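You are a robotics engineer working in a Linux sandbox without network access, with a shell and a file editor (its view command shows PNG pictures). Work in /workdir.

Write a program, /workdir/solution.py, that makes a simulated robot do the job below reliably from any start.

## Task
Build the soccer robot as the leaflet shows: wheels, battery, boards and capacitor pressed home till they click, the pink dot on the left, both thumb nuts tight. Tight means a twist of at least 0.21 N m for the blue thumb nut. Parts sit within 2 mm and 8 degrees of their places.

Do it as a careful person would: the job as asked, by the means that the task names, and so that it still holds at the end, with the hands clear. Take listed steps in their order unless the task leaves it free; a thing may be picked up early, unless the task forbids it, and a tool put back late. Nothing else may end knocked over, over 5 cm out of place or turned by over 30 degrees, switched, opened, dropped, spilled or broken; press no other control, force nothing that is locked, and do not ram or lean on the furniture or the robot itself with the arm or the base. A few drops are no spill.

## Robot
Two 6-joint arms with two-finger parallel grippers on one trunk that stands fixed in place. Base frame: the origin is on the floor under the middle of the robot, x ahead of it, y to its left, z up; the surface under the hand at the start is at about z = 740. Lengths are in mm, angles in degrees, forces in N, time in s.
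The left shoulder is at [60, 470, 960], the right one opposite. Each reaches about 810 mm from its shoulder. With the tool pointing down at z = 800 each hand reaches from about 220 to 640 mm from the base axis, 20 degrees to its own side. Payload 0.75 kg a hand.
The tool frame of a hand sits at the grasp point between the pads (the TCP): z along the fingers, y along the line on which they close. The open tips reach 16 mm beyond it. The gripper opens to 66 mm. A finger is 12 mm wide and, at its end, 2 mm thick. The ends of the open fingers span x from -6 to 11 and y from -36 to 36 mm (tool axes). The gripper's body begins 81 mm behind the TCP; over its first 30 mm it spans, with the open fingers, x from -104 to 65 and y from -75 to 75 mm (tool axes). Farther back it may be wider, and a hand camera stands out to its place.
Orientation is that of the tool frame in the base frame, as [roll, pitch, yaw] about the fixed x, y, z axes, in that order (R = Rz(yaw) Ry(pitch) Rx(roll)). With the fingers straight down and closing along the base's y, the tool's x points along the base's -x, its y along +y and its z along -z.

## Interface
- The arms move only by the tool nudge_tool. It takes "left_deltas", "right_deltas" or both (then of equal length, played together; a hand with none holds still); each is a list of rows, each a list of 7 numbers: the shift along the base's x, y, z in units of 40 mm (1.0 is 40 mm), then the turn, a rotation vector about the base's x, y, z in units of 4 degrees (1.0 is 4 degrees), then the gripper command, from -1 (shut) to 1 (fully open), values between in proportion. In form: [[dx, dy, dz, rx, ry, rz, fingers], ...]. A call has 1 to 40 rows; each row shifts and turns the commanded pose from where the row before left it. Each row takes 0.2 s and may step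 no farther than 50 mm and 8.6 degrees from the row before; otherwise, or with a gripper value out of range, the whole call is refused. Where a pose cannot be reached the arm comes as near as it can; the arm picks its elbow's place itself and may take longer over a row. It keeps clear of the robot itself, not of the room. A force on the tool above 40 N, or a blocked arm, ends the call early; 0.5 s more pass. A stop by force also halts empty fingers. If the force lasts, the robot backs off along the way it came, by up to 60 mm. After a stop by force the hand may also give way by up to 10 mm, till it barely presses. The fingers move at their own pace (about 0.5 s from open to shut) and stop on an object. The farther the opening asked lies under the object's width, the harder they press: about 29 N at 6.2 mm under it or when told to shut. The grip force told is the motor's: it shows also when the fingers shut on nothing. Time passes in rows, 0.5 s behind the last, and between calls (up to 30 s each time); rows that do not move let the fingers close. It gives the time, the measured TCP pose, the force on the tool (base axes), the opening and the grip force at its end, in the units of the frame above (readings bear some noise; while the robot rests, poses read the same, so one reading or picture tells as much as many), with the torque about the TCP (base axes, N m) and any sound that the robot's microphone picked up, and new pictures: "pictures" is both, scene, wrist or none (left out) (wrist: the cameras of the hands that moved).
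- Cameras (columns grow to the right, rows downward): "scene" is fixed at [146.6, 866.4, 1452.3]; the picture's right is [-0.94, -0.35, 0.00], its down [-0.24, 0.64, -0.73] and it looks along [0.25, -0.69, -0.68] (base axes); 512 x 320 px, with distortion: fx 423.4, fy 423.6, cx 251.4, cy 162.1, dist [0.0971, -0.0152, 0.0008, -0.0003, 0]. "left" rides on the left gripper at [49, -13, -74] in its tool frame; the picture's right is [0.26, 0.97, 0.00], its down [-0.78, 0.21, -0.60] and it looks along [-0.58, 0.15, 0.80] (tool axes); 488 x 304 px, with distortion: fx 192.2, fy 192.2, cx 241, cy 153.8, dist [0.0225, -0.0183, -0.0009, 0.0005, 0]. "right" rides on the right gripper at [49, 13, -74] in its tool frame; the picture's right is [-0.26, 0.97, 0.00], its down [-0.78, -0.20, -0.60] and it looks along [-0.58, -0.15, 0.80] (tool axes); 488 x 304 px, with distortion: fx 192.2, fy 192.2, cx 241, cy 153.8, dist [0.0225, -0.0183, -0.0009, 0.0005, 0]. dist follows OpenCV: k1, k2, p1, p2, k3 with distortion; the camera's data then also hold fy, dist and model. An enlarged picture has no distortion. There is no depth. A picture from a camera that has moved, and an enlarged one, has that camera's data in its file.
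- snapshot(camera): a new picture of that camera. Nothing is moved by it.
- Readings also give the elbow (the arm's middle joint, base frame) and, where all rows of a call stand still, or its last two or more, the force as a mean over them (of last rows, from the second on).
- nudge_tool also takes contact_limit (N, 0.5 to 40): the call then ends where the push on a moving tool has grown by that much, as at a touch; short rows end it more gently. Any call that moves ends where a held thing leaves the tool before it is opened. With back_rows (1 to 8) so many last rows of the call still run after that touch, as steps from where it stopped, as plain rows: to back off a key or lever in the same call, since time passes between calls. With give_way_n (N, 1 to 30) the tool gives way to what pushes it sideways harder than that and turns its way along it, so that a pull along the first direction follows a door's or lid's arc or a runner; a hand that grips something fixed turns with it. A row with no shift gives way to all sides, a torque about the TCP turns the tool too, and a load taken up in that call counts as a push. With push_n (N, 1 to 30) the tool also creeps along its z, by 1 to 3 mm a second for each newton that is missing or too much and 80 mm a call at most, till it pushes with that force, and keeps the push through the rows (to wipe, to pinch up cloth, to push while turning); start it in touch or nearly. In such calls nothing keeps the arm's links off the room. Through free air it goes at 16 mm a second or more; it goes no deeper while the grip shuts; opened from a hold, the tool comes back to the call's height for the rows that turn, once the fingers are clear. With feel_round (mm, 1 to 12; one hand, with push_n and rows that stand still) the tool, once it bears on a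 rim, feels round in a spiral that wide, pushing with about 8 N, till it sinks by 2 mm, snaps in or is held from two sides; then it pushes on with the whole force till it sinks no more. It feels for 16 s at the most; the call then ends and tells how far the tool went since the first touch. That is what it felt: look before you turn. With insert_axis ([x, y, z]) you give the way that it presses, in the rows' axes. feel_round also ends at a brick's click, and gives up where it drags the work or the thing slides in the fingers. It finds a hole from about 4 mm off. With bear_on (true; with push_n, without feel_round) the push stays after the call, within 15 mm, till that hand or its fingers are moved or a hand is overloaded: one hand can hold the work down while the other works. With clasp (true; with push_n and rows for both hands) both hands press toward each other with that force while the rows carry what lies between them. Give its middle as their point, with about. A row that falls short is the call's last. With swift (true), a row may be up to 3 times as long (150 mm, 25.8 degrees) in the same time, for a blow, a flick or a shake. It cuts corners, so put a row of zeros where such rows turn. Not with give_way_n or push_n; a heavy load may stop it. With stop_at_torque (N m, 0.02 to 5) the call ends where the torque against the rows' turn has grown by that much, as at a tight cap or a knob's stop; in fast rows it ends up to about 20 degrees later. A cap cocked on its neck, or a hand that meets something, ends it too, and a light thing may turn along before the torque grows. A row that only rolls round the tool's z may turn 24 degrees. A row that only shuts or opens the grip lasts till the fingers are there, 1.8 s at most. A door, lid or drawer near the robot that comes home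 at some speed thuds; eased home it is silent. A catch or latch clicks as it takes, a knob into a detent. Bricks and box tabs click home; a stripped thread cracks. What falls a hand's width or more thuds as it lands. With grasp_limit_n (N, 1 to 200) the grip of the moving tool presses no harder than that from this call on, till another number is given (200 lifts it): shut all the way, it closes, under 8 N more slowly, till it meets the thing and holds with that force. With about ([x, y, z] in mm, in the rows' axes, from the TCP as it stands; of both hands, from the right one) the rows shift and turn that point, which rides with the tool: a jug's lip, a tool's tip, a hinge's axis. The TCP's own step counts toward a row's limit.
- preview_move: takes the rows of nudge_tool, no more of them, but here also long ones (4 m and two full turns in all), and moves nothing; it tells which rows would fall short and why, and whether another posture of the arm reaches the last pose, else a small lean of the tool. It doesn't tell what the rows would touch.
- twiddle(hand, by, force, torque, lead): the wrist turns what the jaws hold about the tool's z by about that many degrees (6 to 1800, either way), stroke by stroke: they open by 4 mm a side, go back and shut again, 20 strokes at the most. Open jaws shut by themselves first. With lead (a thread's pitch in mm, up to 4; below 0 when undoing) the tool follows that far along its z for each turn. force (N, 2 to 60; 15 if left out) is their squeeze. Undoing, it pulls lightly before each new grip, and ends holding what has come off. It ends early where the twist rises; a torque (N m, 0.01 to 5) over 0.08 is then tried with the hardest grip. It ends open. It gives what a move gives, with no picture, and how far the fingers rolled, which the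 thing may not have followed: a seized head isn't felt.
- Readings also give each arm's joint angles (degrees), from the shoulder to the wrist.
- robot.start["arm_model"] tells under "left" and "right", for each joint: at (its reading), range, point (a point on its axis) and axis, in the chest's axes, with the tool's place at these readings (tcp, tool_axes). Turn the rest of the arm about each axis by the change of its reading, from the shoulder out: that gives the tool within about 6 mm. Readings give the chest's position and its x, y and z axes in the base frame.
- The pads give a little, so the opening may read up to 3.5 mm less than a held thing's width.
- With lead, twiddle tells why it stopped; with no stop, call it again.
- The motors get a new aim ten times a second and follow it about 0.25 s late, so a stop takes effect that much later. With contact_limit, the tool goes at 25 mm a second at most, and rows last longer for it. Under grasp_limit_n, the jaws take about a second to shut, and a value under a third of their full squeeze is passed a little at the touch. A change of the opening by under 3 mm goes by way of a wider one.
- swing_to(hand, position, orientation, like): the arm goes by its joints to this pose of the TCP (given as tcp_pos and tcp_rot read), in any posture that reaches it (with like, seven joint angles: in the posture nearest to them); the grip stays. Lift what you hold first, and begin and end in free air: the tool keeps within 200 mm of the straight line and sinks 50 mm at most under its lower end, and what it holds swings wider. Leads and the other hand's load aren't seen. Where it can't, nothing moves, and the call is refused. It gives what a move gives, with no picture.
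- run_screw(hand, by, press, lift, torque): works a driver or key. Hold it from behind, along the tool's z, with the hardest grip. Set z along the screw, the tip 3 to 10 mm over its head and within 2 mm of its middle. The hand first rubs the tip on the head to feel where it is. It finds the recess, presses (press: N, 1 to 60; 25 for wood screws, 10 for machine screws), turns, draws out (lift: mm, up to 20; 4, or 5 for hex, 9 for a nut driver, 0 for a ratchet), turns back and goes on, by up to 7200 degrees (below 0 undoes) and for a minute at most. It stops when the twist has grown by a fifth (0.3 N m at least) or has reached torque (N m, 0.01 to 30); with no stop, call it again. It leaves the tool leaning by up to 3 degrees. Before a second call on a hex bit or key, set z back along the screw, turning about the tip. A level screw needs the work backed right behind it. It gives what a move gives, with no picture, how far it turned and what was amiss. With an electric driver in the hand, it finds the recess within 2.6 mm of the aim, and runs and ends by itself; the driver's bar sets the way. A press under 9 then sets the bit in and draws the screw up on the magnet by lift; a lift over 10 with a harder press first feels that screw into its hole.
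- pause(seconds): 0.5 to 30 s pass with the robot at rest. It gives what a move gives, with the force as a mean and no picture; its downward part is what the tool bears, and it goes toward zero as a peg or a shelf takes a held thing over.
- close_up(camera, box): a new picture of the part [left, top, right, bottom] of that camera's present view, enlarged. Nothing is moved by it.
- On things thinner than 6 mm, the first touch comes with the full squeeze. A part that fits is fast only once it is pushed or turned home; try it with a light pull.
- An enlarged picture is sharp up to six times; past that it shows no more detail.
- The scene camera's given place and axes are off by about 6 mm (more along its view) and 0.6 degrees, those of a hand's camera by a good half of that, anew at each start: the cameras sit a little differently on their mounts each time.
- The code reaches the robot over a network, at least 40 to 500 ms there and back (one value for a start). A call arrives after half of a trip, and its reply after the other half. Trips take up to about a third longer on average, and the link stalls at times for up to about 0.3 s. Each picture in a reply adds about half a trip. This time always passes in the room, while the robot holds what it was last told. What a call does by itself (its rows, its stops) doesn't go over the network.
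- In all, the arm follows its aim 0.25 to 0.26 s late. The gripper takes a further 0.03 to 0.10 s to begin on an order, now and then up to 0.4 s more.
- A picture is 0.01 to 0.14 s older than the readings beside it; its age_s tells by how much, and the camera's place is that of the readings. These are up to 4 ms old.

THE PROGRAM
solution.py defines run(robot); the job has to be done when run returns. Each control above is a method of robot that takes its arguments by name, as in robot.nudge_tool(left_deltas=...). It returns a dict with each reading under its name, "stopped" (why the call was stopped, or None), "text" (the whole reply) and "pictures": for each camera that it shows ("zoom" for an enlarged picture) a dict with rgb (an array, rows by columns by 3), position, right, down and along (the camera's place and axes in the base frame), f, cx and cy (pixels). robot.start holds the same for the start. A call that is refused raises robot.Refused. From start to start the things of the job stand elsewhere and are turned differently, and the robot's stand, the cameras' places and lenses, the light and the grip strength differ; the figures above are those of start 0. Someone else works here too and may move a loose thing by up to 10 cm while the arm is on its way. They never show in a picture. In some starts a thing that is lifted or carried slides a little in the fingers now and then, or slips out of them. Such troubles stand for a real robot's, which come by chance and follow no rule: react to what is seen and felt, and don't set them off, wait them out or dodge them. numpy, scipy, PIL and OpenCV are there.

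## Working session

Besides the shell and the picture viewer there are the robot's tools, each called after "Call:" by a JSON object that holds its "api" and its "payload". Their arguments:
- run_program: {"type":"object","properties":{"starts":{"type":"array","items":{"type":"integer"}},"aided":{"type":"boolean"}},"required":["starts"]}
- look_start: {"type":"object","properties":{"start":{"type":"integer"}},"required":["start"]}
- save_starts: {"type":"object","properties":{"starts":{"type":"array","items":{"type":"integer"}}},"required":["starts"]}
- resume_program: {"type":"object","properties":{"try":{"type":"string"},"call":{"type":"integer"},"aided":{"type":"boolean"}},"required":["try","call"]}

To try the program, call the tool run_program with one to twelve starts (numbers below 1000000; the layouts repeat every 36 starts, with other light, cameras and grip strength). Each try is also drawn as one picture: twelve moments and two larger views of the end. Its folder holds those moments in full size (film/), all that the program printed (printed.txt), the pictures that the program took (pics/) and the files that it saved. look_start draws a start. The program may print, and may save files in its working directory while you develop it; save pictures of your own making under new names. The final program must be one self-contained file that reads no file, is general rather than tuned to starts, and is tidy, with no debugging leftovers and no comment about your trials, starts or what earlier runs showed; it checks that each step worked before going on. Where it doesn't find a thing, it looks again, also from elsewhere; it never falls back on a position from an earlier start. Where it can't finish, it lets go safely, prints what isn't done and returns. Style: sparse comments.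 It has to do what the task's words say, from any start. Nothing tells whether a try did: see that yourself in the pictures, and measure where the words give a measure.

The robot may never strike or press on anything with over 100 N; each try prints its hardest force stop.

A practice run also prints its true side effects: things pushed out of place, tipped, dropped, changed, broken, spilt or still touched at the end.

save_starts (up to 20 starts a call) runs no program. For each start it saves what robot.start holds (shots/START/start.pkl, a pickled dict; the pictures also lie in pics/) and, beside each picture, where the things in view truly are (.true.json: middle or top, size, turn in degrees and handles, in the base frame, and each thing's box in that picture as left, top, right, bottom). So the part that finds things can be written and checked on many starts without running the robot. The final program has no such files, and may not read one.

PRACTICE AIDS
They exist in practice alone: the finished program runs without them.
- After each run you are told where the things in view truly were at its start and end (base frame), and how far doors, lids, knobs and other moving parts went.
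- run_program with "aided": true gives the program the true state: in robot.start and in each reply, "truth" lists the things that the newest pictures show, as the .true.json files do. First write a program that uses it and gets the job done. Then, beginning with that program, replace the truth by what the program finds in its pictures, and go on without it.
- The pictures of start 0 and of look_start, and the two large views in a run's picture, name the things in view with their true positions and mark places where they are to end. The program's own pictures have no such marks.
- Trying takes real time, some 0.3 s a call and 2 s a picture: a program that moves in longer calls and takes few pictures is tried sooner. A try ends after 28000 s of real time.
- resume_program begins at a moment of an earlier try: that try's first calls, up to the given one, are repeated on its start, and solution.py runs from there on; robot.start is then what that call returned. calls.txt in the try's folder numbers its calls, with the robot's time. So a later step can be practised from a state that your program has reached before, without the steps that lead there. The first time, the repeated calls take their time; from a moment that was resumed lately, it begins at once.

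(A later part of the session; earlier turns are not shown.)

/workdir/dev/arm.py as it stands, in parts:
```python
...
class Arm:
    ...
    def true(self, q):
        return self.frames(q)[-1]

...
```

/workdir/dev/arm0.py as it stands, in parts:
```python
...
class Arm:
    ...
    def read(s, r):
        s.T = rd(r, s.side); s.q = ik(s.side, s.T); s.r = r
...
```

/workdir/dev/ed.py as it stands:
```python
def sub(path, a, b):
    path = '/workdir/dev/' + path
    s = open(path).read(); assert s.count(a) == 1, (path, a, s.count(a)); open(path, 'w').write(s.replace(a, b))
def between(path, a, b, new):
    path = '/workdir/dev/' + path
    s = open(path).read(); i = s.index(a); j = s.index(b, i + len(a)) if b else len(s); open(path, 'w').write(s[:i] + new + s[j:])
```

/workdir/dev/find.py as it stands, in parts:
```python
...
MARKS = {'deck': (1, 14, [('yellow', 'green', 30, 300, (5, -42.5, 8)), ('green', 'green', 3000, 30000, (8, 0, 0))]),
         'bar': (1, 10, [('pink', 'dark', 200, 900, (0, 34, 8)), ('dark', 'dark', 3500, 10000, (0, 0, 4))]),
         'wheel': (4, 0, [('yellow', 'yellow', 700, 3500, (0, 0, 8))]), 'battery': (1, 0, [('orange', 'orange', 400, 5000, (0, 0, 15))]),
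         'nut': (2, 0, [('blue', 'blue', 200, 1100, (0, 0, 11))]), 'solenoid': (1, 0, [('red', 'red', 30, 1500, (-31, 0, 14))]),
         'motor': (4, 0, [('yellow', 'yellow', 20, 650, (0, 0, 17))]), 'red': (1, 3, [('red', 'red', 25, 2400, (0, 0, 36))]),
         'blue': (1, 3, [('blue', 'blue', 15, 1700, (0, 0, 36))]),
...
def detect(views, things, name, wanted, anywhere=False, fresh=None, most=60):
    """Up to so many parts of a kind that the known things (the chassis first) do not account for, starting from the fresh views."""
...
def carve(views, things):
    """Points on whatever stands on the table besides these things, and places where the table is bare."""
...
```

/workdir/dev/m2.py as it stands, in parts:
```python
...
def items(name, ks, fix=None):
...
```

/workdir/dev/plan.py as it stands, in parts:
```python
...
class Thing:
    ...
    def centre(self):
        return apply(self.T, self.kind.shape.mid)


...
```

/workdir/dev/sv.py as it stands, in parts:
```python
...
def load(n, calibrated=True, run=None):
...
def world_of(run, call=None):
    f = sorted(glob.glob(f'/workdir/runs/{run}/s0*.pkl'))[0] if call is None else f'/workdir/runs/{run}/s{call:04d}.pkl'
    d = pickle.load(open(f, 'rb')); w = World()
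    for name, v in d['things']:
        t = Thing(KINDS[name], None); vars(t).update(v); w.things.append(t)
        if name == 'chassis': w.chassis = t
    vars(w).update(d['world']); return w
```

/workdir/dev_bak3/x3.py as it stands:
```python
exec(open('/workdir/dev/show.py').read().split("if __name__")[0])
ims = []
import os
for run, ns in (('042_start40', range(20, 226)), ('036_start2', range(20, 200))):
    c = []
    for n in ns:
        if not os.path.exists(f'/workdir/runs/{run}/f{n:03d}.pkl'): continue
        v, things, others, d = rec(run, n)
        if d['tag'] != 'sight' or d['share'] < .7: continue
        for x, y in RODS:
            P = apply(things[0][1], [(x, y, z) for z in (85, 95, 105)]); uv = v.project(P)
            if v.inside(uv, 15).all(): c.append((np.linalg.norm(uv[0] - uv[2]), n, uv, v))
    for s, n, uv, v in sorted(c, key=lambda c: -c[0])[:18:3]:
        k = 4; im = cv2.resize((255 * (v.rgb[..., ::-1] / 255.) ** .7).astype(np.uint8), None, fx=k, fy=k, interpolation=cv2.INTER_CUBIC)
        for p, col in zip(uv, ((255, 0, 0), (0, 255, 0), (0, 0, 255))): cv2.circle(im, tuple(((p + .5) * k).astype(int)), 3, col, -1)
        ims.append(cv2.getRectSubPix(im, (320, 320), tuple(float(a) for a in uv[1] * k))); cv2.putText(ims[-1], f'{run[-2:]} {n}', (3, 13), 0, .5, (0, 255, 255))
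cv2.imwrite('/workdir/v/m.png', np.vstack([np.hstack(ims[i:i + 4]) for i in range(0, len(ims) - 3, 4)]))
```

View /workdir/v/m.png

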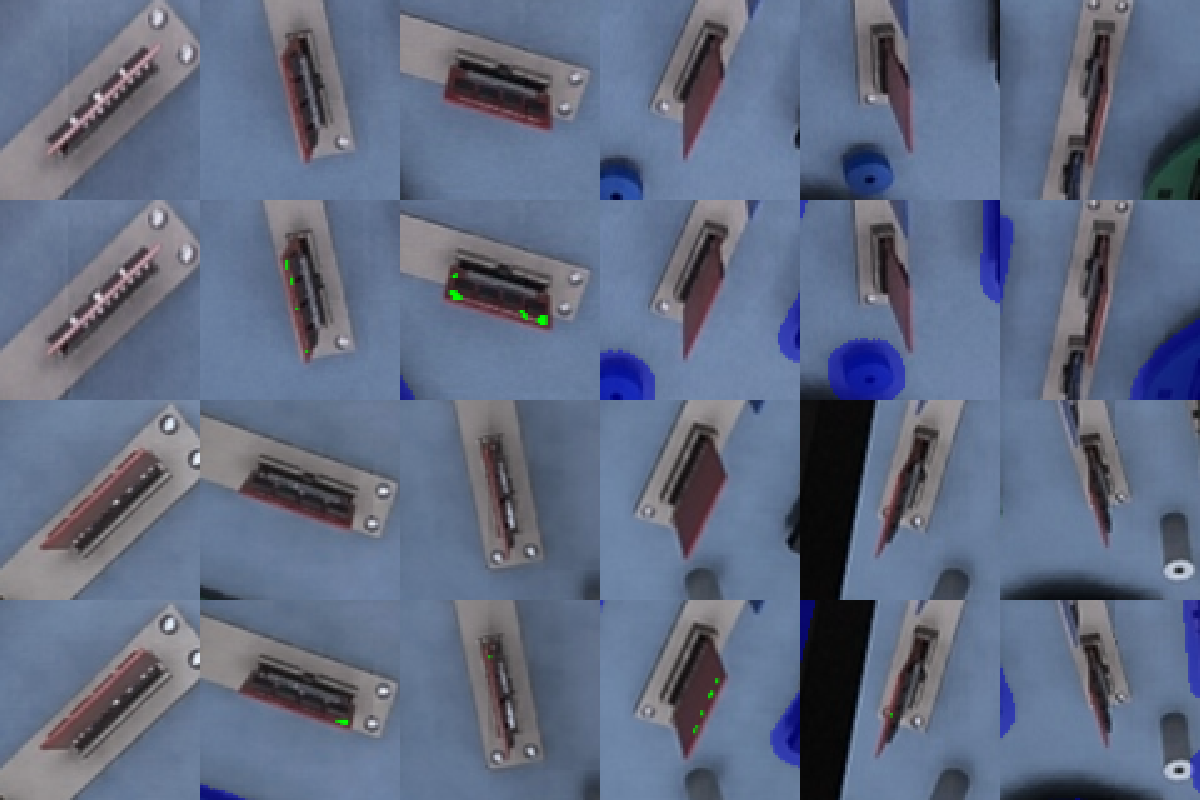

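```bash
cd /workdir; wc -l dev/{kin,vis,parts,arm,plan,find,job}.py; cat dev/find.py
```

```text
    94 dev/kin.py
   369 dev/vis.py
   263 dev/parts.py
   285 dev/arm.py
   471 dev/plan.py
   266 dev/find.py
   850 dev/job.py
  2598 total


# ---------------------------------------------------------------- finding things in wide pictures

TINTS = ('other', 'table', 'yellow', 'orange', 'red', 'green', 'blue', 'pink', 'pale', 'dark', 'finger')


def tints(view):
    """The rough colour of each pixel, judged beside the colour of the table."""
    if not hasattr(view, 'tint'):
        uv = np.mgrid[:view.size[1], :view.size[0]][::-1].transpose(1, 2, 0)
        fingers = np.isfinite(render(view, [(fingers_shape(round(view.width, 1)), view.tool)], uv[::4, ::4].reshape(-1, 2))[0])
        fingers = cv2.dilate(cv2.resize(fingers.reshape(uv[::4, ::4].shape[:2]).astype(np.uint8), view.size), np.ones((13, 13))) > 0
        x, y, _ = landing(view, uv[::4, ::4], TABLE).transpose(2, 0, 1)
        top = view.smooth(1.)[::4, ::4][(np.abs(x - 470) < 170) & (np.abs(y) < 480) & ~fingers[::4, ::4]] + 4
        top = top[top[:, 1] > 0.6 * np.percentile(top[:, 1], 60)] if len(top) > 300 else COLOURS[:1, :3]
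        blueness = top[:, 2] / top[:, 0]
        table = np.median(top[np.abs(np.log(blueness / np.percentile(blueness, 75))) < 0.08], 0)
        view.rgb = (view.rgb * (COLOURS[0, :3] / table)).clip(0, 255).astype(np.uint8)
        View.smooth.cache_clear()
        r, g, b = np.log(view.smooth(1.) + 8).transpose(2, 0, 1)
        rules = {'table': (np.abs(b - r - 0.38) < 0.17) & (np.abs(g - r - 0.17) < 0.1) & (g > 4.1) & (g < 5.2),
                 'yellow': (g - b > 0.2) & (r - g > -0.12) & (r - g < 0.42) & (r > 4),
                 'orange': (r - g >= 0.42) & (g - b > 0.2), 'red': (r - g > 0.4) & (np.abs(g - b) <= 0.2) & (r - b > 0.35),
                 'green': (g - r > 0.25) & (g - b > 0.05), 'blue': (b - r > 0.62) & (b - g > 0.3),
                 'pink': (r - g > 0.35) & (b - g > 0.25), 'pale': (r > 5.05) & (np.abs(b - r) < 0.2) & (np.abs(g - r) < 0.15),
                 'dark': np.maximum(r, b) < 4.1, 'finger': fingers}
        view.tint = np.zeros(r.shape, np.uint8)
        for name in ('dark', *(n for n in rules if n != 'dark')):
            view.tint[rules[name]] = TINTS.index(name)
    return view.tint


# For each kind: how many there are, the height of its usual stand, and its telltale patches (tint, a tint beside it,
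# least and most area in mm2, the patch's middle).
MARKS = {'deck': (1, 14, [('yellow', 'green', 30, 300, (5, -42.5, 8)), ('green', 'green', 3000, 30000, (8, 0, 0))]),
         'bar': (1, 10, [('pink', 'dark', 200, 900, (0, 34, 8)), ('dark', 'dark', 3500, 10000, (0, 0, 4))]),
         'wheel': (4, 0, [('yellow', 'yellow', 700, 3500, (0, 0, 8))]), 'battery': (1, 0, [('orange', 'orange', 400, 5000, (0, 0, 15))]),
         'nut': (2, 0, [('blue', 'blue', 200, 1100, (0, 0, 11))]), 'solenoid': (1, 0, [('red', 'red', 30, 1500, (-31, 0, 14))]),
         'motor': (4, 0, [('yellow', 'yellow', 20, 650, (0, 0, 17))]), 'red': (1, 3, [('red', 'red', 25, 2400, (0, 0, 36))]),
         'blue': (1, 3, [('blue', 'blue', 15, 1700, (0, 0, 36))]),
         'spacer': (2, 0, [('pale', 'pale', 70, 400, (0, 0, 40)), ('pale', 'pale', 150, 1000, (0, 0, 20))]),
         'capacitor': (1, 2, [('dark', 'dark', 25, 1600, (0, 0, 32)), ('pale', 'dark', 60, 400, (0, 0, 45))])}
# Where the upper face bears screws or lettering that the other faces lack, and the tint round them.
BADGES = {'wheel': (np.c_[polygon(6.5, 36), np.full(36, 14)], 'yellow'),
          'battery': (np.mgrid[-9:10:3, -24:25:3, 26:27].reshape(3, -1).T, 'orange')}
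AXIAL = ('motor', 'spacer', 'nut', 'capacitor')


def landing(view, uv, height):
    rays, eye = view.rays(uv), view.T[:3, 3]
    return eye + rays * ((height - eye[2]) / np.minimum(rays[..., 2], -1e-3))[..., None]


def lookup(view, image, P, outside):
    uv = view.project(P)
    x, y = np.clip(uv, 0, view.size - 1).round().astype(int).T
    return np.where(view.inside(uv, 0), image[y, x], outside)


def tinted(view, P, *names):
    """Which points show one of these tints; those outside the picture count as behind a finger."""
    return np.isin(lookup(view, tints(view), P, TINTS.index('finger')), [TINTS.index(n) for n in names])


def in_reach(P):
    return (P[..., 0] > 170) & (np.hypot(P[..., 0] - 60, np.abs(P[..., 1]) - 470) < 800) & (np.abs(P[..., 1]) < 680)


def covered(view, things):
    """For the pixels that these things hide, and a narrow rim, how far off their far side is; 0 elsewhere."""
    far = np.zeros(view.size[::-1], np.float32)
    for t in things:
        P = apply(t.T, t.kind.points)
        uv = view.project(P)
        inside = view.inside(uv, 0)
        np.maximum.at(far, tuple(uv[inside].round().astype(int).T[::-1]), np.linalg.norm(P[inside] - view.T[:3, 3], axis=1))
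    return cv2.dilate(far, cv2.getStructuringElement(cv2.MORPH_ELLIPSE, (11, 11)))


def patches(view, hidden, tint, beside, least, most):
    near = cv2.dilate((tints(view) == TINTS.index(beside)).astype(np.uint8), np.ones((21, 21)))
    mask = cv2.morphologyEx(near * ((tints(view) == TINTS.index(tint)) & ~hidden), cv2.MORPH_CLOSE, np.ones((3, 3)))
    _, _, stats, uv = cv2.connectedComponentsWithStats(mask)
    rays, P = view.rays(uv[1:]), landing(view, uv[1:], TABLE + 20)
    area = stats[1:, 4] * (((P - view.T[:3, 3]) @ view.T[:3, 2]) / view.f) ** 2 * (rays @ view.T[:3, 2]) / np.sqrt(np.maximum(-rays[:, 2], .1))
    return uv[1:][(area > least) & (area < most) & (rays[:, 2] < -0.5) & in_reach(P)]


def neighbours(view, things, p):
    """The fingers, and the things that stand near the line of sight to p."""
    way = unit(p - view.T[:3, 3])
    return [(fingers_shape(round(view.width, 1)), view.tool)] + [
        (t.kind.shape, t.T) for t in things if np.linalg.norm(np.cross(t.centre - p, way)) < t.kind.shape.radius + 70]


def showing(views, p, first=None):
    """The pictures in which the point is not behind a finger, the nearest first."""
    ring = p + np.c_[polygon(14, 6), np.zeros(6)]
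    clear = [v for v in views if v is first or tinted(v, ring, 'finger').sum() < 2 and unit(p - v.T[:3, 3])[2] < -0.45]
    return sorted(clear, key=lambda v: np.linalg.norm(p - v.T[:3, 3]) / v.f * (v is not first))


def badge(view, kind, T):
    """How much the marks on the upper face speak for this pose."""
    if kind.name not in BADGES or T[2, 2] < 0.8:
        return 0
    points, tint = BADGES[kind.name]
    red, _, blue = view.at(view.project(apply(T, points)), 0.5).T
    return 25 * np.clip(((blue > 0.55 * red).mean() - 0.1) / 0.08, -1, 1) * (not tinted(view, apply(T, points), 'finger').any())


def looks(kind, T):
    """The shape to look for; the turn of a standing capacitor's plug is told later."""
    return CAN if kind.name == 'capacitor' and T[2, 2] > 0.9 else kind.shape


def confirm(views, things, kind, T, slack):
    """Follow a guess through the pictures that show it. Gives the pose, the share of edges found and their weight."""
    shape, cov, places, tally, bonus = looks(kind, T), spread(slack), [], [], 0
    for view in views:
        others = neighbours(view, things, apply(T, shape.mid))
        found, share, tight = fit([view], shape, T, others, cov, 4.5 + shape.radius / 25 * (not tally))
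        total = Edges(view, shape, found, others).weight.sum()
        if total > 10:
            tally.append((share, total))
            if share > 0.45:
                T, cov = found, tight + spread((2, 2, 1.5, .5, .5, 1))
                places.append(apply(T, shape.mid))
                bonus += badge(view, kind, T)
        if len(tally) == 1 and share < 0.4:
            break
    if not places:
        return T, 0., 0.
    share, total = np.array(tally).T
    surety = (share @ total + 0.3 * 15) / (total.sum() + 15) - 0.12 * (len(tally) < 2)
    return pose(np.mean(places, 0) - places[-1]) @ T, surety, (share - 0.45) @ total + bonus


def explain(views, things, kind, view, uv, anchor, supports):
    """The pose of a part of this kind that best explains a patch, as confirm gives it."""
    guesses, shape = [], kind.shape
    for rest in kind.rests:
        axial = abs(rest[2, 2]) > 0.9 and kind.name in AXIAL
        for yaw in (0, 7.5, 15) if kind.name == 'wheel' else range(0, 1 if axial else 360, 10 if shape.radius > 60 else 15):
            T = spin(Z, yaw) @ rest
            for height in supports:
                p = landing(view, uv, height + apply(T, anchor)[2])
                U = pose(p - apply(T, anchor)) @ T
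                pixel = np.linalg.norm(p - view.T[:3, 3]) / view.f
                e = Edges(view, looks(kind, U), U, neighbours(view, (), p), max(3., shape.radius / pixel / 14), 100)
                shift, score = e.shift(U, (10 + shape.radius / 6) / pixel)
                guesses.append((score, pose(landing(view, uv + shift, p[2]) - p) @ U))
    best, tried = (None, 0., -np.inf), []
    for _, T in sorted(guesses, key=lambda g: -g[0]):
        if len(tried) < 5 and all(np.linalg.norm(misfit(kind, T, U)[3:]) > 25 or abs(T[2, 3] - U[2, 3]) > 14 or T[2, 2] * U[2, 2] < -0.5 for U in tried):
            tried.append(T)
            tilt = 6 if kind.name == 'deck' else 3
            found = confirm(showing(views, apply(T, shape.mid), view)[:4], things, kind, T, (5, 5, 6, tilt, tilt, 8))
            best = max(best, found, key=lambda f: f[2])
    return best


def settled(kind, T):
    """The pose put flat on the table if it nearly is, and how far it may be off."""
    for rest in kind.rests:
        level = nudged(T, np.r_[0, 0, 0, np.degrees(np.cross(T[:3, :3] @ rest[2, :3], Z))], apply(T, kind.shape.mid))
        if kind.name in AXIAL and abs(rest[2, 2]) < 0.5:
            level = nudged(T, np.r_[0, 0, 0, np.degrees(np.cross(T[:3, 2], unit(T[:3, 2] * (1, 1, 0))))], apply(T, kind.shape.mid))
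        elif level[2, :3] @ rest[2, :3] < 0.99:
            continue
        sink = TABLE + apply(rest, kind.shape.mid)[2] - apply(T, kind.shape.mid)[2]
        if np.linalg.norm(rotvec(level @ inv(T))) < 4 and sink > -2.5 and kind.name not in SOCKETS:
            return pose(Z * sink) @ level, (4, 4, 1.5, .5, .5, 5)
    return T, (4, 4, 3, 3, 3, 5)


def detect(views, things, name, wanted, anywhere=False, fresh=None, most=60):
    """Up to so many parts of a kind that the known things (the chassis first) do not account for, starting from the fresh views."""
    kind, found, seeds = KINDS[name], [], []
    _, stand, marks = MARKS[name]
    for view in fresh or views:
        hidden = covered(view, [t for t in things if not (anywhere and t.fitted)]) > 0
        for k, (*patch, anchor) in enumerate(marks):
            for uv in patches(view, hidden, *patch):
                p = landing(view, uv, TABLE + 20)
                seeds.append((np.linalg.norm(p - view.T[:3, 3]) + 1000 * k, view, uv, anchor, p))
    for _, view, uv, anchor, p in sorted(seeds, key=lambda s: s[0])[:most]:
        sure = [T for T, share, _ in found if share > 0.68]
        if len(sure) >= wanted:
            break
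        if any(np.linalg.norm(view.project(apply(T, kind.shape.mid)) - uv) < kind.shape.radius for T in sure):
            continue
        supports = [TABLE + stand, *[TABLE] * bool(anywhere and stand > 8)]
        if anywhere and np.linalg.norm((landing(view, uv, things[0].T[2, 3] + 30) - things[0].centre)[:2]) < 110:
            supports += [things[0].T[2, 3] + h for h in (2, 20, 36, 56, 76)]
        T, share, weight = explain(views, things, kind, view, uv, anchor, supports)
        trace('seed', name, p, share, weight)
        if share > 0.52 and all(np.linalg.norm(apply(T, kind.shape.mid) - t.centre) > 12 for t in things[1:]):
            rivals = [f for f in found if np.linalg.norm(apply(f[0], kind.shape.mid) - apply(T, kind.shape.mid)) < 17]
            found = [f for f in found if not any(f is r for r in rivals)] + [max([*rivals, (T, share, weight)], key=lambda f: f[2])]
    return [Thing(kind, *settled(kind, T), share) for T, share, _ in sorted(found, key=lambda f: -f[1])[:wanted]]


def keyed(views, things, T):
    """The capacitor's pose with its turn told by its plug and by the lettering over its key."""
    shape, turns = KINDS['capacitor'].shape, np.arange(0, 360, 3)
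    label = np.mgrid[-10.9:-10:1, -5.5:5.6:0.25, 29.5:32.6:0.5].reshape(3, -1).T
    score = np.zeros(len(turns))
    for view in views:
        others = neighbours(view, things, apply(T, shape.mid))
        U, share, _ = fit([view], CAN, T, others, (4, 4, 3, 1, 1, 1), 4, 6)
        U = nudged(U, np.r_[0, 0, 0, -U[:3, 2] * (rotvec(U @ inv(T)) @ U[:3, 2])], U[:3, 3])
        grey = view.smooth(0.7).mean(2)
        size = int(2 * view.f / np.linalg.norm(U[:3, 3] - view.T[:3, 3])) | 1
        ink = cv2.morphologyEx(grey, cv2.MORPH_TOPHAT, np.ones((size, size))) > 22
        for k, a in enumerate(turns if share > 0.4 else ()):
            W = U @ spin(Z, a)
            e = Edges(view, shape, W, others)
            if len(e.P):
                *_, offset, quality = e.search(W, 3., 1.)
                score[k] += (e.weight * (((quality > 0.2) & (np.abs(offset) < 1.6)) - 0.45))[e.P[:, 2] < 11.9].sum()
            facing = np.clip(3 * (unit(view.T[:3, 3] - apply(W, label[0])) @ -W[:3, 0] - 0.2), 0, 1)
            score[k] += facing * 60 * (lookup(view, ink, apply(W, label), False).mean() - 0.12)
    score = score + (np.roll(score, 1) + np.roll(score, -1)) / 2
    k = score.argmax()
    a, b, c = np.roll(score, 1 - k)[:3]
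    trace('note', 'keyed', turns[k], b, score[np.abs((turns - turns[k] + 180) % 360 - 180) > 25].max())
    return T @ spin(Z, turns[k] + 1.5 * (a - c) / min(a - 2 * b + c, -1e-6))


def spot_chassis(views):
    """The picture that shows the chassis best and its pose there, for arms whose errors are not known yet."""
    kind, seeds, best = KINDS['chassis'], [], (None, None, 0.5)
    grid = np.mgrid[200:800:6, -500:500:6, TABLE + PLATE:TABLE + PLATE + 1].transpose(1, 2, 3, 0)[:, :, 0]
    r = 6 * np.hypot(*np.mgrid[-24:25, -24:25])
    for view in views:
        plate, table = (tinted(view, grid.reshape(-1, 3), *names).reshape(grid.shape[:2]) * 1. for names in (('other', 'pale', 'dark'), ('table',)))
        disc, ring = (cv2.filter2D(a, -1, k / k.sum(), borderType=cv2.BORDER_CONSTANT) for a, k in ((plate, r < 80), (table, (r > 105) & (r < 140))))
        score = disc ** 4 * ring
        seeds.append((score.max(), view, grid.reshape(-1, 3)[score.argmax()]))
    for _, view, p in sorted(seeds, key=lambda s: -s[0]):
        T, share, _ = explain([view], (), kind, view, view.project(p), (5, 0, 0), [TABLE + PLATE - 4])
        best = max(best, (view, T, share), key=lambda b: b[2])
        if share > 0.6:
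            break
    return best[:2]


def carve(views, things):
    """Points on whatever stands on the table besides these things, and places where the table is bare."""
    grid = np.mgrid[170:900:6, -700:700:6, TABLE:TABLE + 1].transpose(1, 2, 3, 0)[:, :, 0]
    P = grid.reshape(-1, 3)
    bare = np.any([tinted(v, P, 'table') for v in views], 0).reshape(grid.shape[:2]).astype(np.uint8)
    _, labels, stats, _ = cv2.connectedComponentsWithStats(cv2.erode(bare, np.ones((3, 3))))
    top = cv2.fillConvexPoly(0 * bare, cv2.convexHull(cv2.findNonZero((labels == 1 + stats[1:, 4].argmax()).astype(np.uint8))), 1)
    standing = (cv2.erode(top, np.ones((3, 3))) > 0).ravel() & in_reach(P) & ~np.all([tinted(v, P, 'finger') for v in views], 0)
    clear = [cv2.erode(np.where(tints(v) == TINTS.index('table'), 1e4, covered(v, things) + 3), np.ones((3, 3))) for v in views]
    layers = []
    for z in range(3, 220, 6):
        Q = P[standing] + z * Z
        standing[standing] = ~np.any([lookup(v, far, Q, 0) > np.linalg.norm(Q - v.T[:3, 3], axis=1) for v, far in zip(views, clear)], 0)
        standing = cv2.morphologyEx(standing.reshape(bare.shape).astype(np.uint8), cv2.MORPH_OPEN, np.ones((2, 1))).ravel() & standing > 0
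        layers.append(standing.reshape(bare.shape).astype(np.uint8))
    shells = [P[(layer > cv2.erode(above, np.ones((3, 3)))).ravel()] + (3 + 6 * k) * Z for k, (layer, above) in enumerate(zip(layers, layers[1:] + [0 * bare]))]
    return np.vstack(shells), grid[::2, ::2][cv2.erode(bare & top, np.ones((9, 9)))[::2, ::2] > 0][:, :2]
```

```bash
cd /workdir; cat dev/dry.py; cat dev/sv.py; cat dev/x3.py; ls v/*.pkl
```

```text
exec(open('/workdir/dev/sv.py').read())
def dry(n, run, names=STEPS):
    views, C = load(n, run=run); w = world_of(f'{run}_start{n}')
    for t in w.things: t.failed = []
    if run == '042': w.clutter, w.bare = carve(views, w.things)
    else:
        w.things = [w.chassis]
        for name, (count, *_) in MARKS.items(): w.things += detect(views, w.things, name, count)
        w.clutter, w.bare = carve(views, w.things)
    pickle.dump(w.__dict__ | dict(things=[(t.kind.name, t.T, t.fitted) for t in w.things], chassis=None), open(f'/workdir/v/w{n % 36}.pkl', 'wb'))
def wload(k):
    d = pickle.load(open(f'/workdir/v/w{k}.pkl', 'rb')); w = World(); vars(w).update(d); w.things = [Thing(KINDS[n], T) for n, T, f in d['things']]
    w.chassis = w.things[0]; w.chassis.fitted = True
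    w.meeting_point = np.array([50 + 0.6 * w.chassis.T[0, 3], 0, 950.]); return w
def play(k, last='nut'):
    w = wload(k); out = []; t0 = time.process_time()
    for t in hemmed_in(w):
        way = aside(w, t); out.append('aside-%s(%.0f)' % (t.kind.name, way.cost))
        if way.thing: t.T = way.goal.T
    for name in STEPS:
        while w.goals(name) and w.loose(name):
            s = ''; hold = None; thing = None
            for it in range(8):
                way = choose(w, [thing] if hold else w.loose(name), w.goals(name), hold)
                if not way.thing: s += 'FAIL'; thing = thing or w.loose(name)[0]; thing.T, thing.fitted = w.goals(name)[0].T, True; break
                thing = way.thing
                if not hold:
                    s += '%s%.0f' % (way.hold.side[0].upper(), way.cost); hold = way.hold
                    if way.goal and not way.goal.final: s += 'p'; thing.T = way.goal.T; hold = None
                elif way.taker: s += 'h'; hold = way.taker
                elif not way.goal.final: s += 'p'; thing.T = way.goal.T; hold = None
                else:
                    place = min((Station(w, hold.side, thing, way.goal, hold, askew).best(0) for askew in (False, True)), key=lambda h: h.cost)
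                    up = misfit(thing.kind, way.goal.T, place.part)
                    s += '/%.0f' % place.cost + ('^%.0f' % up[2] if up[2] > 1 else '') + ('t%d' % np.degrees(np.arccos(-(place.part @ hold.grip)[2, 2])) if name == 'motor' else '')
                    thing.T, thing.fitted = way.goal.T, True; break
            else: s += 'LOOP'; thing.T, thing.fitted = w.goals(name)[0].T, True
            out.append(name[:3] + ':' + s)
        if name == last: break
    print(k, w.chassis.T[:2, 3].round(), ' '.join(out), 'cpu %.0f' % (time.process_time() - t0), flush=True)
if __name__ == '__main__':
    if sys.argv[1] == 'prep':
        for n in map(int, sys.argv[3:]): dry(n, sys.argv[2])
    else:
        for k in map(int, sys.argv[2:]): play(k, sys.argv[1])
exec(open('/workdir/dev/tools.py').read())
import os
def load(n, calibrated=True, run=None):
    run = run or os.environ.get('RUN') or sorted(glob.glob(f'/workdir/runs/*_start{n}/views.pkl'))[-1].split('/')[3][:3]
    d = pickle.load(open(f'/workdir/runs/{run}_start{n}/views.pkl', 'rb')); s = pickle.load(open(f'/workdir/runs/{run}_start{n}/s{d["n"]:04d}.pkl', 'rb'))
    A = {}
    for side in SIDES:
        a = A[side] = Arm.__new__(Arm); vars(a).update(s['arms'][side]); a.held = None
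        if not calibrated: a.errors = 0 * a.errors; a.mount = a.nominal
    views = []
    for r in d['views']:
        im = cv2.imdecode(r['rgb'], 1)
        if run == '030': im = joined(joined(im[:304, :488], im[:304, 488:], 1), joined(im[304:, :488], im[304:, 488:], 1), 0).clip(0, 255).astype(np.uint8)
        v = View(dict(rgb=im, f=r['f'], cx=r['c'][0], cy=r['c'][1], right=X, down=Y, along=Z, position=0 * X))
        v.arm, v.q, v.width = A[r['side']], r['q'], r['width']; views.append(v.arm.place(v))
    return views, s['things'][0][1]['T']
def closeups(n, run='031'):
    d = pickle.load(open(f'/workdir/runs/{run}_start{n}/close.pkl', 'rb')); V, C = load(n, run=run); A = {v.arm.side: v.arm for v in V}; views = []
    s = pickle.load(open(f'/workdir/runs/{run}_start{n}/s{d["n"]:04d}.pkl', 'rb'))
    for r in d['views']:
        v = View(dict(rgb=cv2.imdecode(r['rgb'], 1), f=r['f'], cx=r['c'][0], cy=r['c'][1], right=X, down=Y, along=Z, position=0 * X))
        v.arm, v.q, v.width = A[r['side']], r['q'], r['width']; views.append(v.arm.place(v))
    return views, [Thing(KINDS[k], t['T']) for k, t in s['things']]
def world_of(run, call=None):
    f = sorted(glob.glob(f'/workdir/runs/{run}/s0*.pkl'))[0] if call is None else f'/workdir/runs/{run}/s{call:04d}.pkl'
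    d = pickle.load(open(f, 'rb')); w = World()
    for name, v in d['things']:
        t = Thing(KINDS[name], None); vars(t).update(v); w.things.append(t)
        if name == 'chassis': w.chassis = t
    vars(w).update(d['world']); return w
exec(open('/workdir/dev/sv.py').read())
ims = []
for n in map(int, sys.argv[1:]):
    views, C = load(n, run='042'); w = world_of(f'042_start{n}')
    p = w.loose('red')[0].centre + 10 * Z
    things = [t for t in w.things if t.kind.name not in ('capacitor', 'red', 'blue', 'spacer')]
    for v in showing(views, p)[:6]:
        uv = tuple(map(float, v.project(p))); im = v.rgb[..., ::-1].copy(); m = tints(v) == TINTS.index('red'); h = covered(v, things) > 0
        a = cv2.getRectSubPix(im, (80, 80), uv); im[m] = (0, 255, 0); im[h] = im[h] // 2 + (100, 0, 0); b = cv2.getRectSubPix(im, (80, 80), uv)
        ims.append(cv2.resize(np.vstack([a, b]), None, fx=2.5, fy=2.5, interpolation=cv2.INTER_NEAREST))
        P = apply(w.loose('red')[0].T, [(k, y, z) for k in (.8,) for y in range(-20, 21, 4) for z in (14, 26, 44)]); print(np.percentile(v.at(v.project(P), 1.), 70, axis=0).round(), end=' ')
    print()
sheet(ims, 6)
v/arms0.pkl
v/cal0.pkl
v/ch0.pkl
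v/ch1.pkl
v/ch2.pkl
v/det1.pkl
v/det2.pkl
v/det3.pkl
v/det4.pkl
v/det5.pkl
v/det7.pkl
v/det8.pkl
v/dk1.pkl
v/w1.pkl
v/w10.pkl
v/w11.pkl
v/w3.pkl
v/w4.pkl
v/w5.pkl
v/w6.pkl
v/w7.pkl
v/w8.pkl
v/w9.pkl
```

```bash
cd /workdir/dev; cat > x.py <<'E'
from ed import *
sub('find.py', "'red': (r - g > 0.4) & (np.abs(g - b) <= 0.2) & (r - b > 0.35),", "'red': (r - g > 0.25) & (np.abs(g - b) <= 0.2) & (r - b > 0.15),")
E
python3 x.py; cd ..; ./mk; cat dev/tools.py | head -30; cat > dev/x3.py <<'E'
exec(open('/workdir/dev/sv.py').read())
def truth(n):
    import json
    for f in glob.glob(f'/workdir/shots/{n % 36}/pics/*scene.true.json') + glob.glob(f'/workdir/shots/{n}/pics/*scene.true.json'):
        return json.load(open(f))
for n in map(int, sys.argv[2:]):
    run = sys.argv[1]; t0 = time.process_time()
    views, C = load(n, run=run); w = world_of(f'{run}_start{n}')
    for t in w.things: t.failed = []
    old = w.things; w.things = [w.chassis]; s = ''
    for name, (count, *_) in MARKS.items():
        f = detect(views, w.things, name, count); w.things += f
        d = [min([np.linalg.norm(t.centre - o.centre) for o in old if o.kind is t.kind] + [999]) for t in f]
        s += ' %s %d/%d %s' % (name[:3], len(f), count, ','.join('%.2f' % t.surety + ('(%s)' % t.centre.round() if e > 6 else '') for t, e in zip(f, d)))
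    w.clutter, w.bare = carve(views, w.things)
    pickle.dump(w.__dict__ | dict(things=[(t.kind.name, t.T, t.fitted) for t in w.things], chassis=None), open(f'/workdir/v/w{n % 36}.pkl', 'wb'))
    print(n, s, 'cpu %.0f' % (time.process_time() - t0), flush=True)
E
(./py dev/x3.py 042 37 39 40 41 42 > v/a.txt 2>&1 &  ./py dev/x3.py 042 43 44 45 46 47 > v/b.txt 2>&1; wait); cat v/a.txt v/b.txt | grep -v '^ *[0-9.]* seed' | cut -c1-400
```

```text
import pickle, glob, sys, time, json
def trace(*a, **k): pass
for f in ('kin', 'vis', 'parts', 'arm', 'plan', 'find', 'job'):
    exec(compile(open(f'/workdir/dev/{f}.py').read(), f'/workdir/dev/{f}.py', 'exec'))
np.set_printoptions(precision=2, suppress=True, linewidth=200)

def overlay(view, things, k=2, others=(), text=''):
    im = cv2.resize(view.rgb[..., ::-1], None, fx=k, fy=k, interpolation=cv2.INTER_CUBIC)
    im = (255 * (im / 255.) ** 0.7).astype(np.uint8)
    for i, (shape, T) in enumerate(things):
        e = Edges(view, shape, T, list(others) + things[:i] + things[i + 1:], gap=3, most=3000)
        if not len(e.P): continue
        _, uv, _, off, q = e.search(T, 2., 1.)
        for p, o, qq in zip(uv, off, q):
            x, y = ((p + .5) * k - .5).round().astype(int)
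            im[y:y + 1 + (k > 1), x:x + 1 + (k > 1)] = (0, 255, 0) if qq > .25 and abs(o) < 1.3 else (0, 0, 255)
    cv2.putText(im, text, (3, 13), 0, 0.45, (0, 255, 255), 1)
    return im

def sheet(ims, cols, out='/workdir/v/m.png'):
    h = max(i.shape[0] for i in ims); w = max(i.shape[1] for i in ims)
    M = np.zeros(((len(ims) + cols - 1) // cols * h, cols * w, 3), np.uint8)
    for k, i in enumerate(ims): M[k // cols * h:k // cols * h + i.shape[0], k % cols * w:k % cols * w + i.shape[1]] = i
    cv2.imwrite(out, M)

def loadpic(path):
    d = json.load(open(path[:-4] + '.json')); d['rgb'] = cv2.imread(path)[..., ::-1].copy()
    return d

def bundle(build, P, free, items, iters=6, reach=4., prior=1.0, slack=(30, 30, 30, 10, 10, 10), verbose=True):
37  dec 1/1 0.88 bar 1/1 0.97 whe 4/4 0.96,0.96,0.95,0.80 bat 1/1 0.82 nut 2/2 0.88,0.78 sol 1/1 0.69 mot 4/4 0.86,0.81,0.79,0.73 red 1/1 0.79 blu 1/1 0.82 spa 2/2 0.84,0.83 cap 1/1 0.73 cpu 41
39  dec 1/1 0.89 bar 1/1 0.92 whe 4/4 0.96,0.95,0.94,0.94 bat 1/1 0.82 nut 2/2 0.84,0.79 sol 1/1 0.74 mot 4/4 0.88,0.83,0.75,0.74 red 1/1 0.74 blu 1/1 0.74 spa 2/2 0.88,0.77 cap 1/1 0.60 cpu 60
40  dec 1/1 0.87 bar 1/1 0.96 whe 4/4 0.94,0.94,0.93,0.92 bat 1/1 0.83 nut 2/2 0.83,0.78 sol 1/1 0.70 mot 4/4 0.88,0.82,0.80,0.69 red 1/1 0.80 blu 1/1 0.81 spa 2/2 0.85,0.78 cap 1/1 0.60([ 373. -277.  763.]) cpu 44
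41  dec 1/1 0.87 bar 1/1 0.94 whe 4/4 0.94,0.94,0.93,0.91 bat 1/1 0.88 nut 2/2 0.85,0.82 sol 1/1 0.71 mot 4/4 0.85,0.80,0.75,0.75 red 1/1 0.79 blu 1/1 0.78 spa 2/2 0.84,0.84 cap 1/1 0.76 cpu 21
42  dec 1/1 0.91 bar 1/1 0.96 whe 4/4 0.97,0.96,0.95,0.93 bat 1/1 0.85 nut 2/2 0.85,0.82 sol 1/1 0.80 mot 4/4 0.86,0.86,0.83,0.81 red 1/1 0.75 blu 1/1 0.80 spa 2/2 0.88,0.85 cap 1/1 0.71 cpu 20
43  dec 1/1 0.91 bar 1/1 0.92 whe 4/4 0.96,0.95,0.95,0.93 bat 1/1 0.83 nut 2/2 0.83,0.79 sol 1/1 0.84 mot 4/4 0.85,0.85,0.79,0.78 red 1/1 0.77 blu 1/1 0.80 spa 2/2 0.88,0.87 cap 1/1 0.66([ 554. -181.  753.]) cpu 53
44  dec 1/1 0.90 bar 1/1 0.97 whe 4/4 0.93,0.92,0.92,0.91 bat 1/1 0.82 nut 2/2 0.81,0.79 sol 1/1 0.75 mot 4/4 0.86,0.80,0.79,0.74 red 1/1 0.80 blu 1/1 0.76 spa 2/2 0.88,0.80 cap 1/1 0.62 cpu 40
45  dec 1/1 0.87 bar 1/1 0.97 whe 4/4 0.94,0.94,0.93,0.93 bat 1/1 0.79 nut 2/2 0.84,0.76 sol 1/1 0.88 mot 4/4 0.87,0.84,0.83,0.76 red 1/1 0.79 blu 1/1 0.84 spa 2/2 0.82,0.77 cap 1/1 0.68 cpu 25
46  dec 1/1 0.87 bar 1/1 0.95 whe 4/4 0.95,0.95,0.94,0.94 bat 1/1 0.80 nut 2/2 0.79,0.74 sol 1/1 0.83 mot 4/4 0.87,0.84,0.84,0.75 red 1/1 0.81 blu 1/1 0.79 spa 2/2 0.87,0.85 cap 1/1 0.60 cpu 31
47  dec 1/1 0.90 bar 1/1 0.96 whe 4/4 0.92,0.92,0.92,0.91 bat 1/1 0.86 nut 2/2 0.78,0.73 sol 1/1 0.79 mot 4/4 0.85,0.81,0.69,0.66 red 1/1 0.83 blu 1/1 0.82 spa 2/2 0.85,0.78 cap 1/1 0.72 cpu 36
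```

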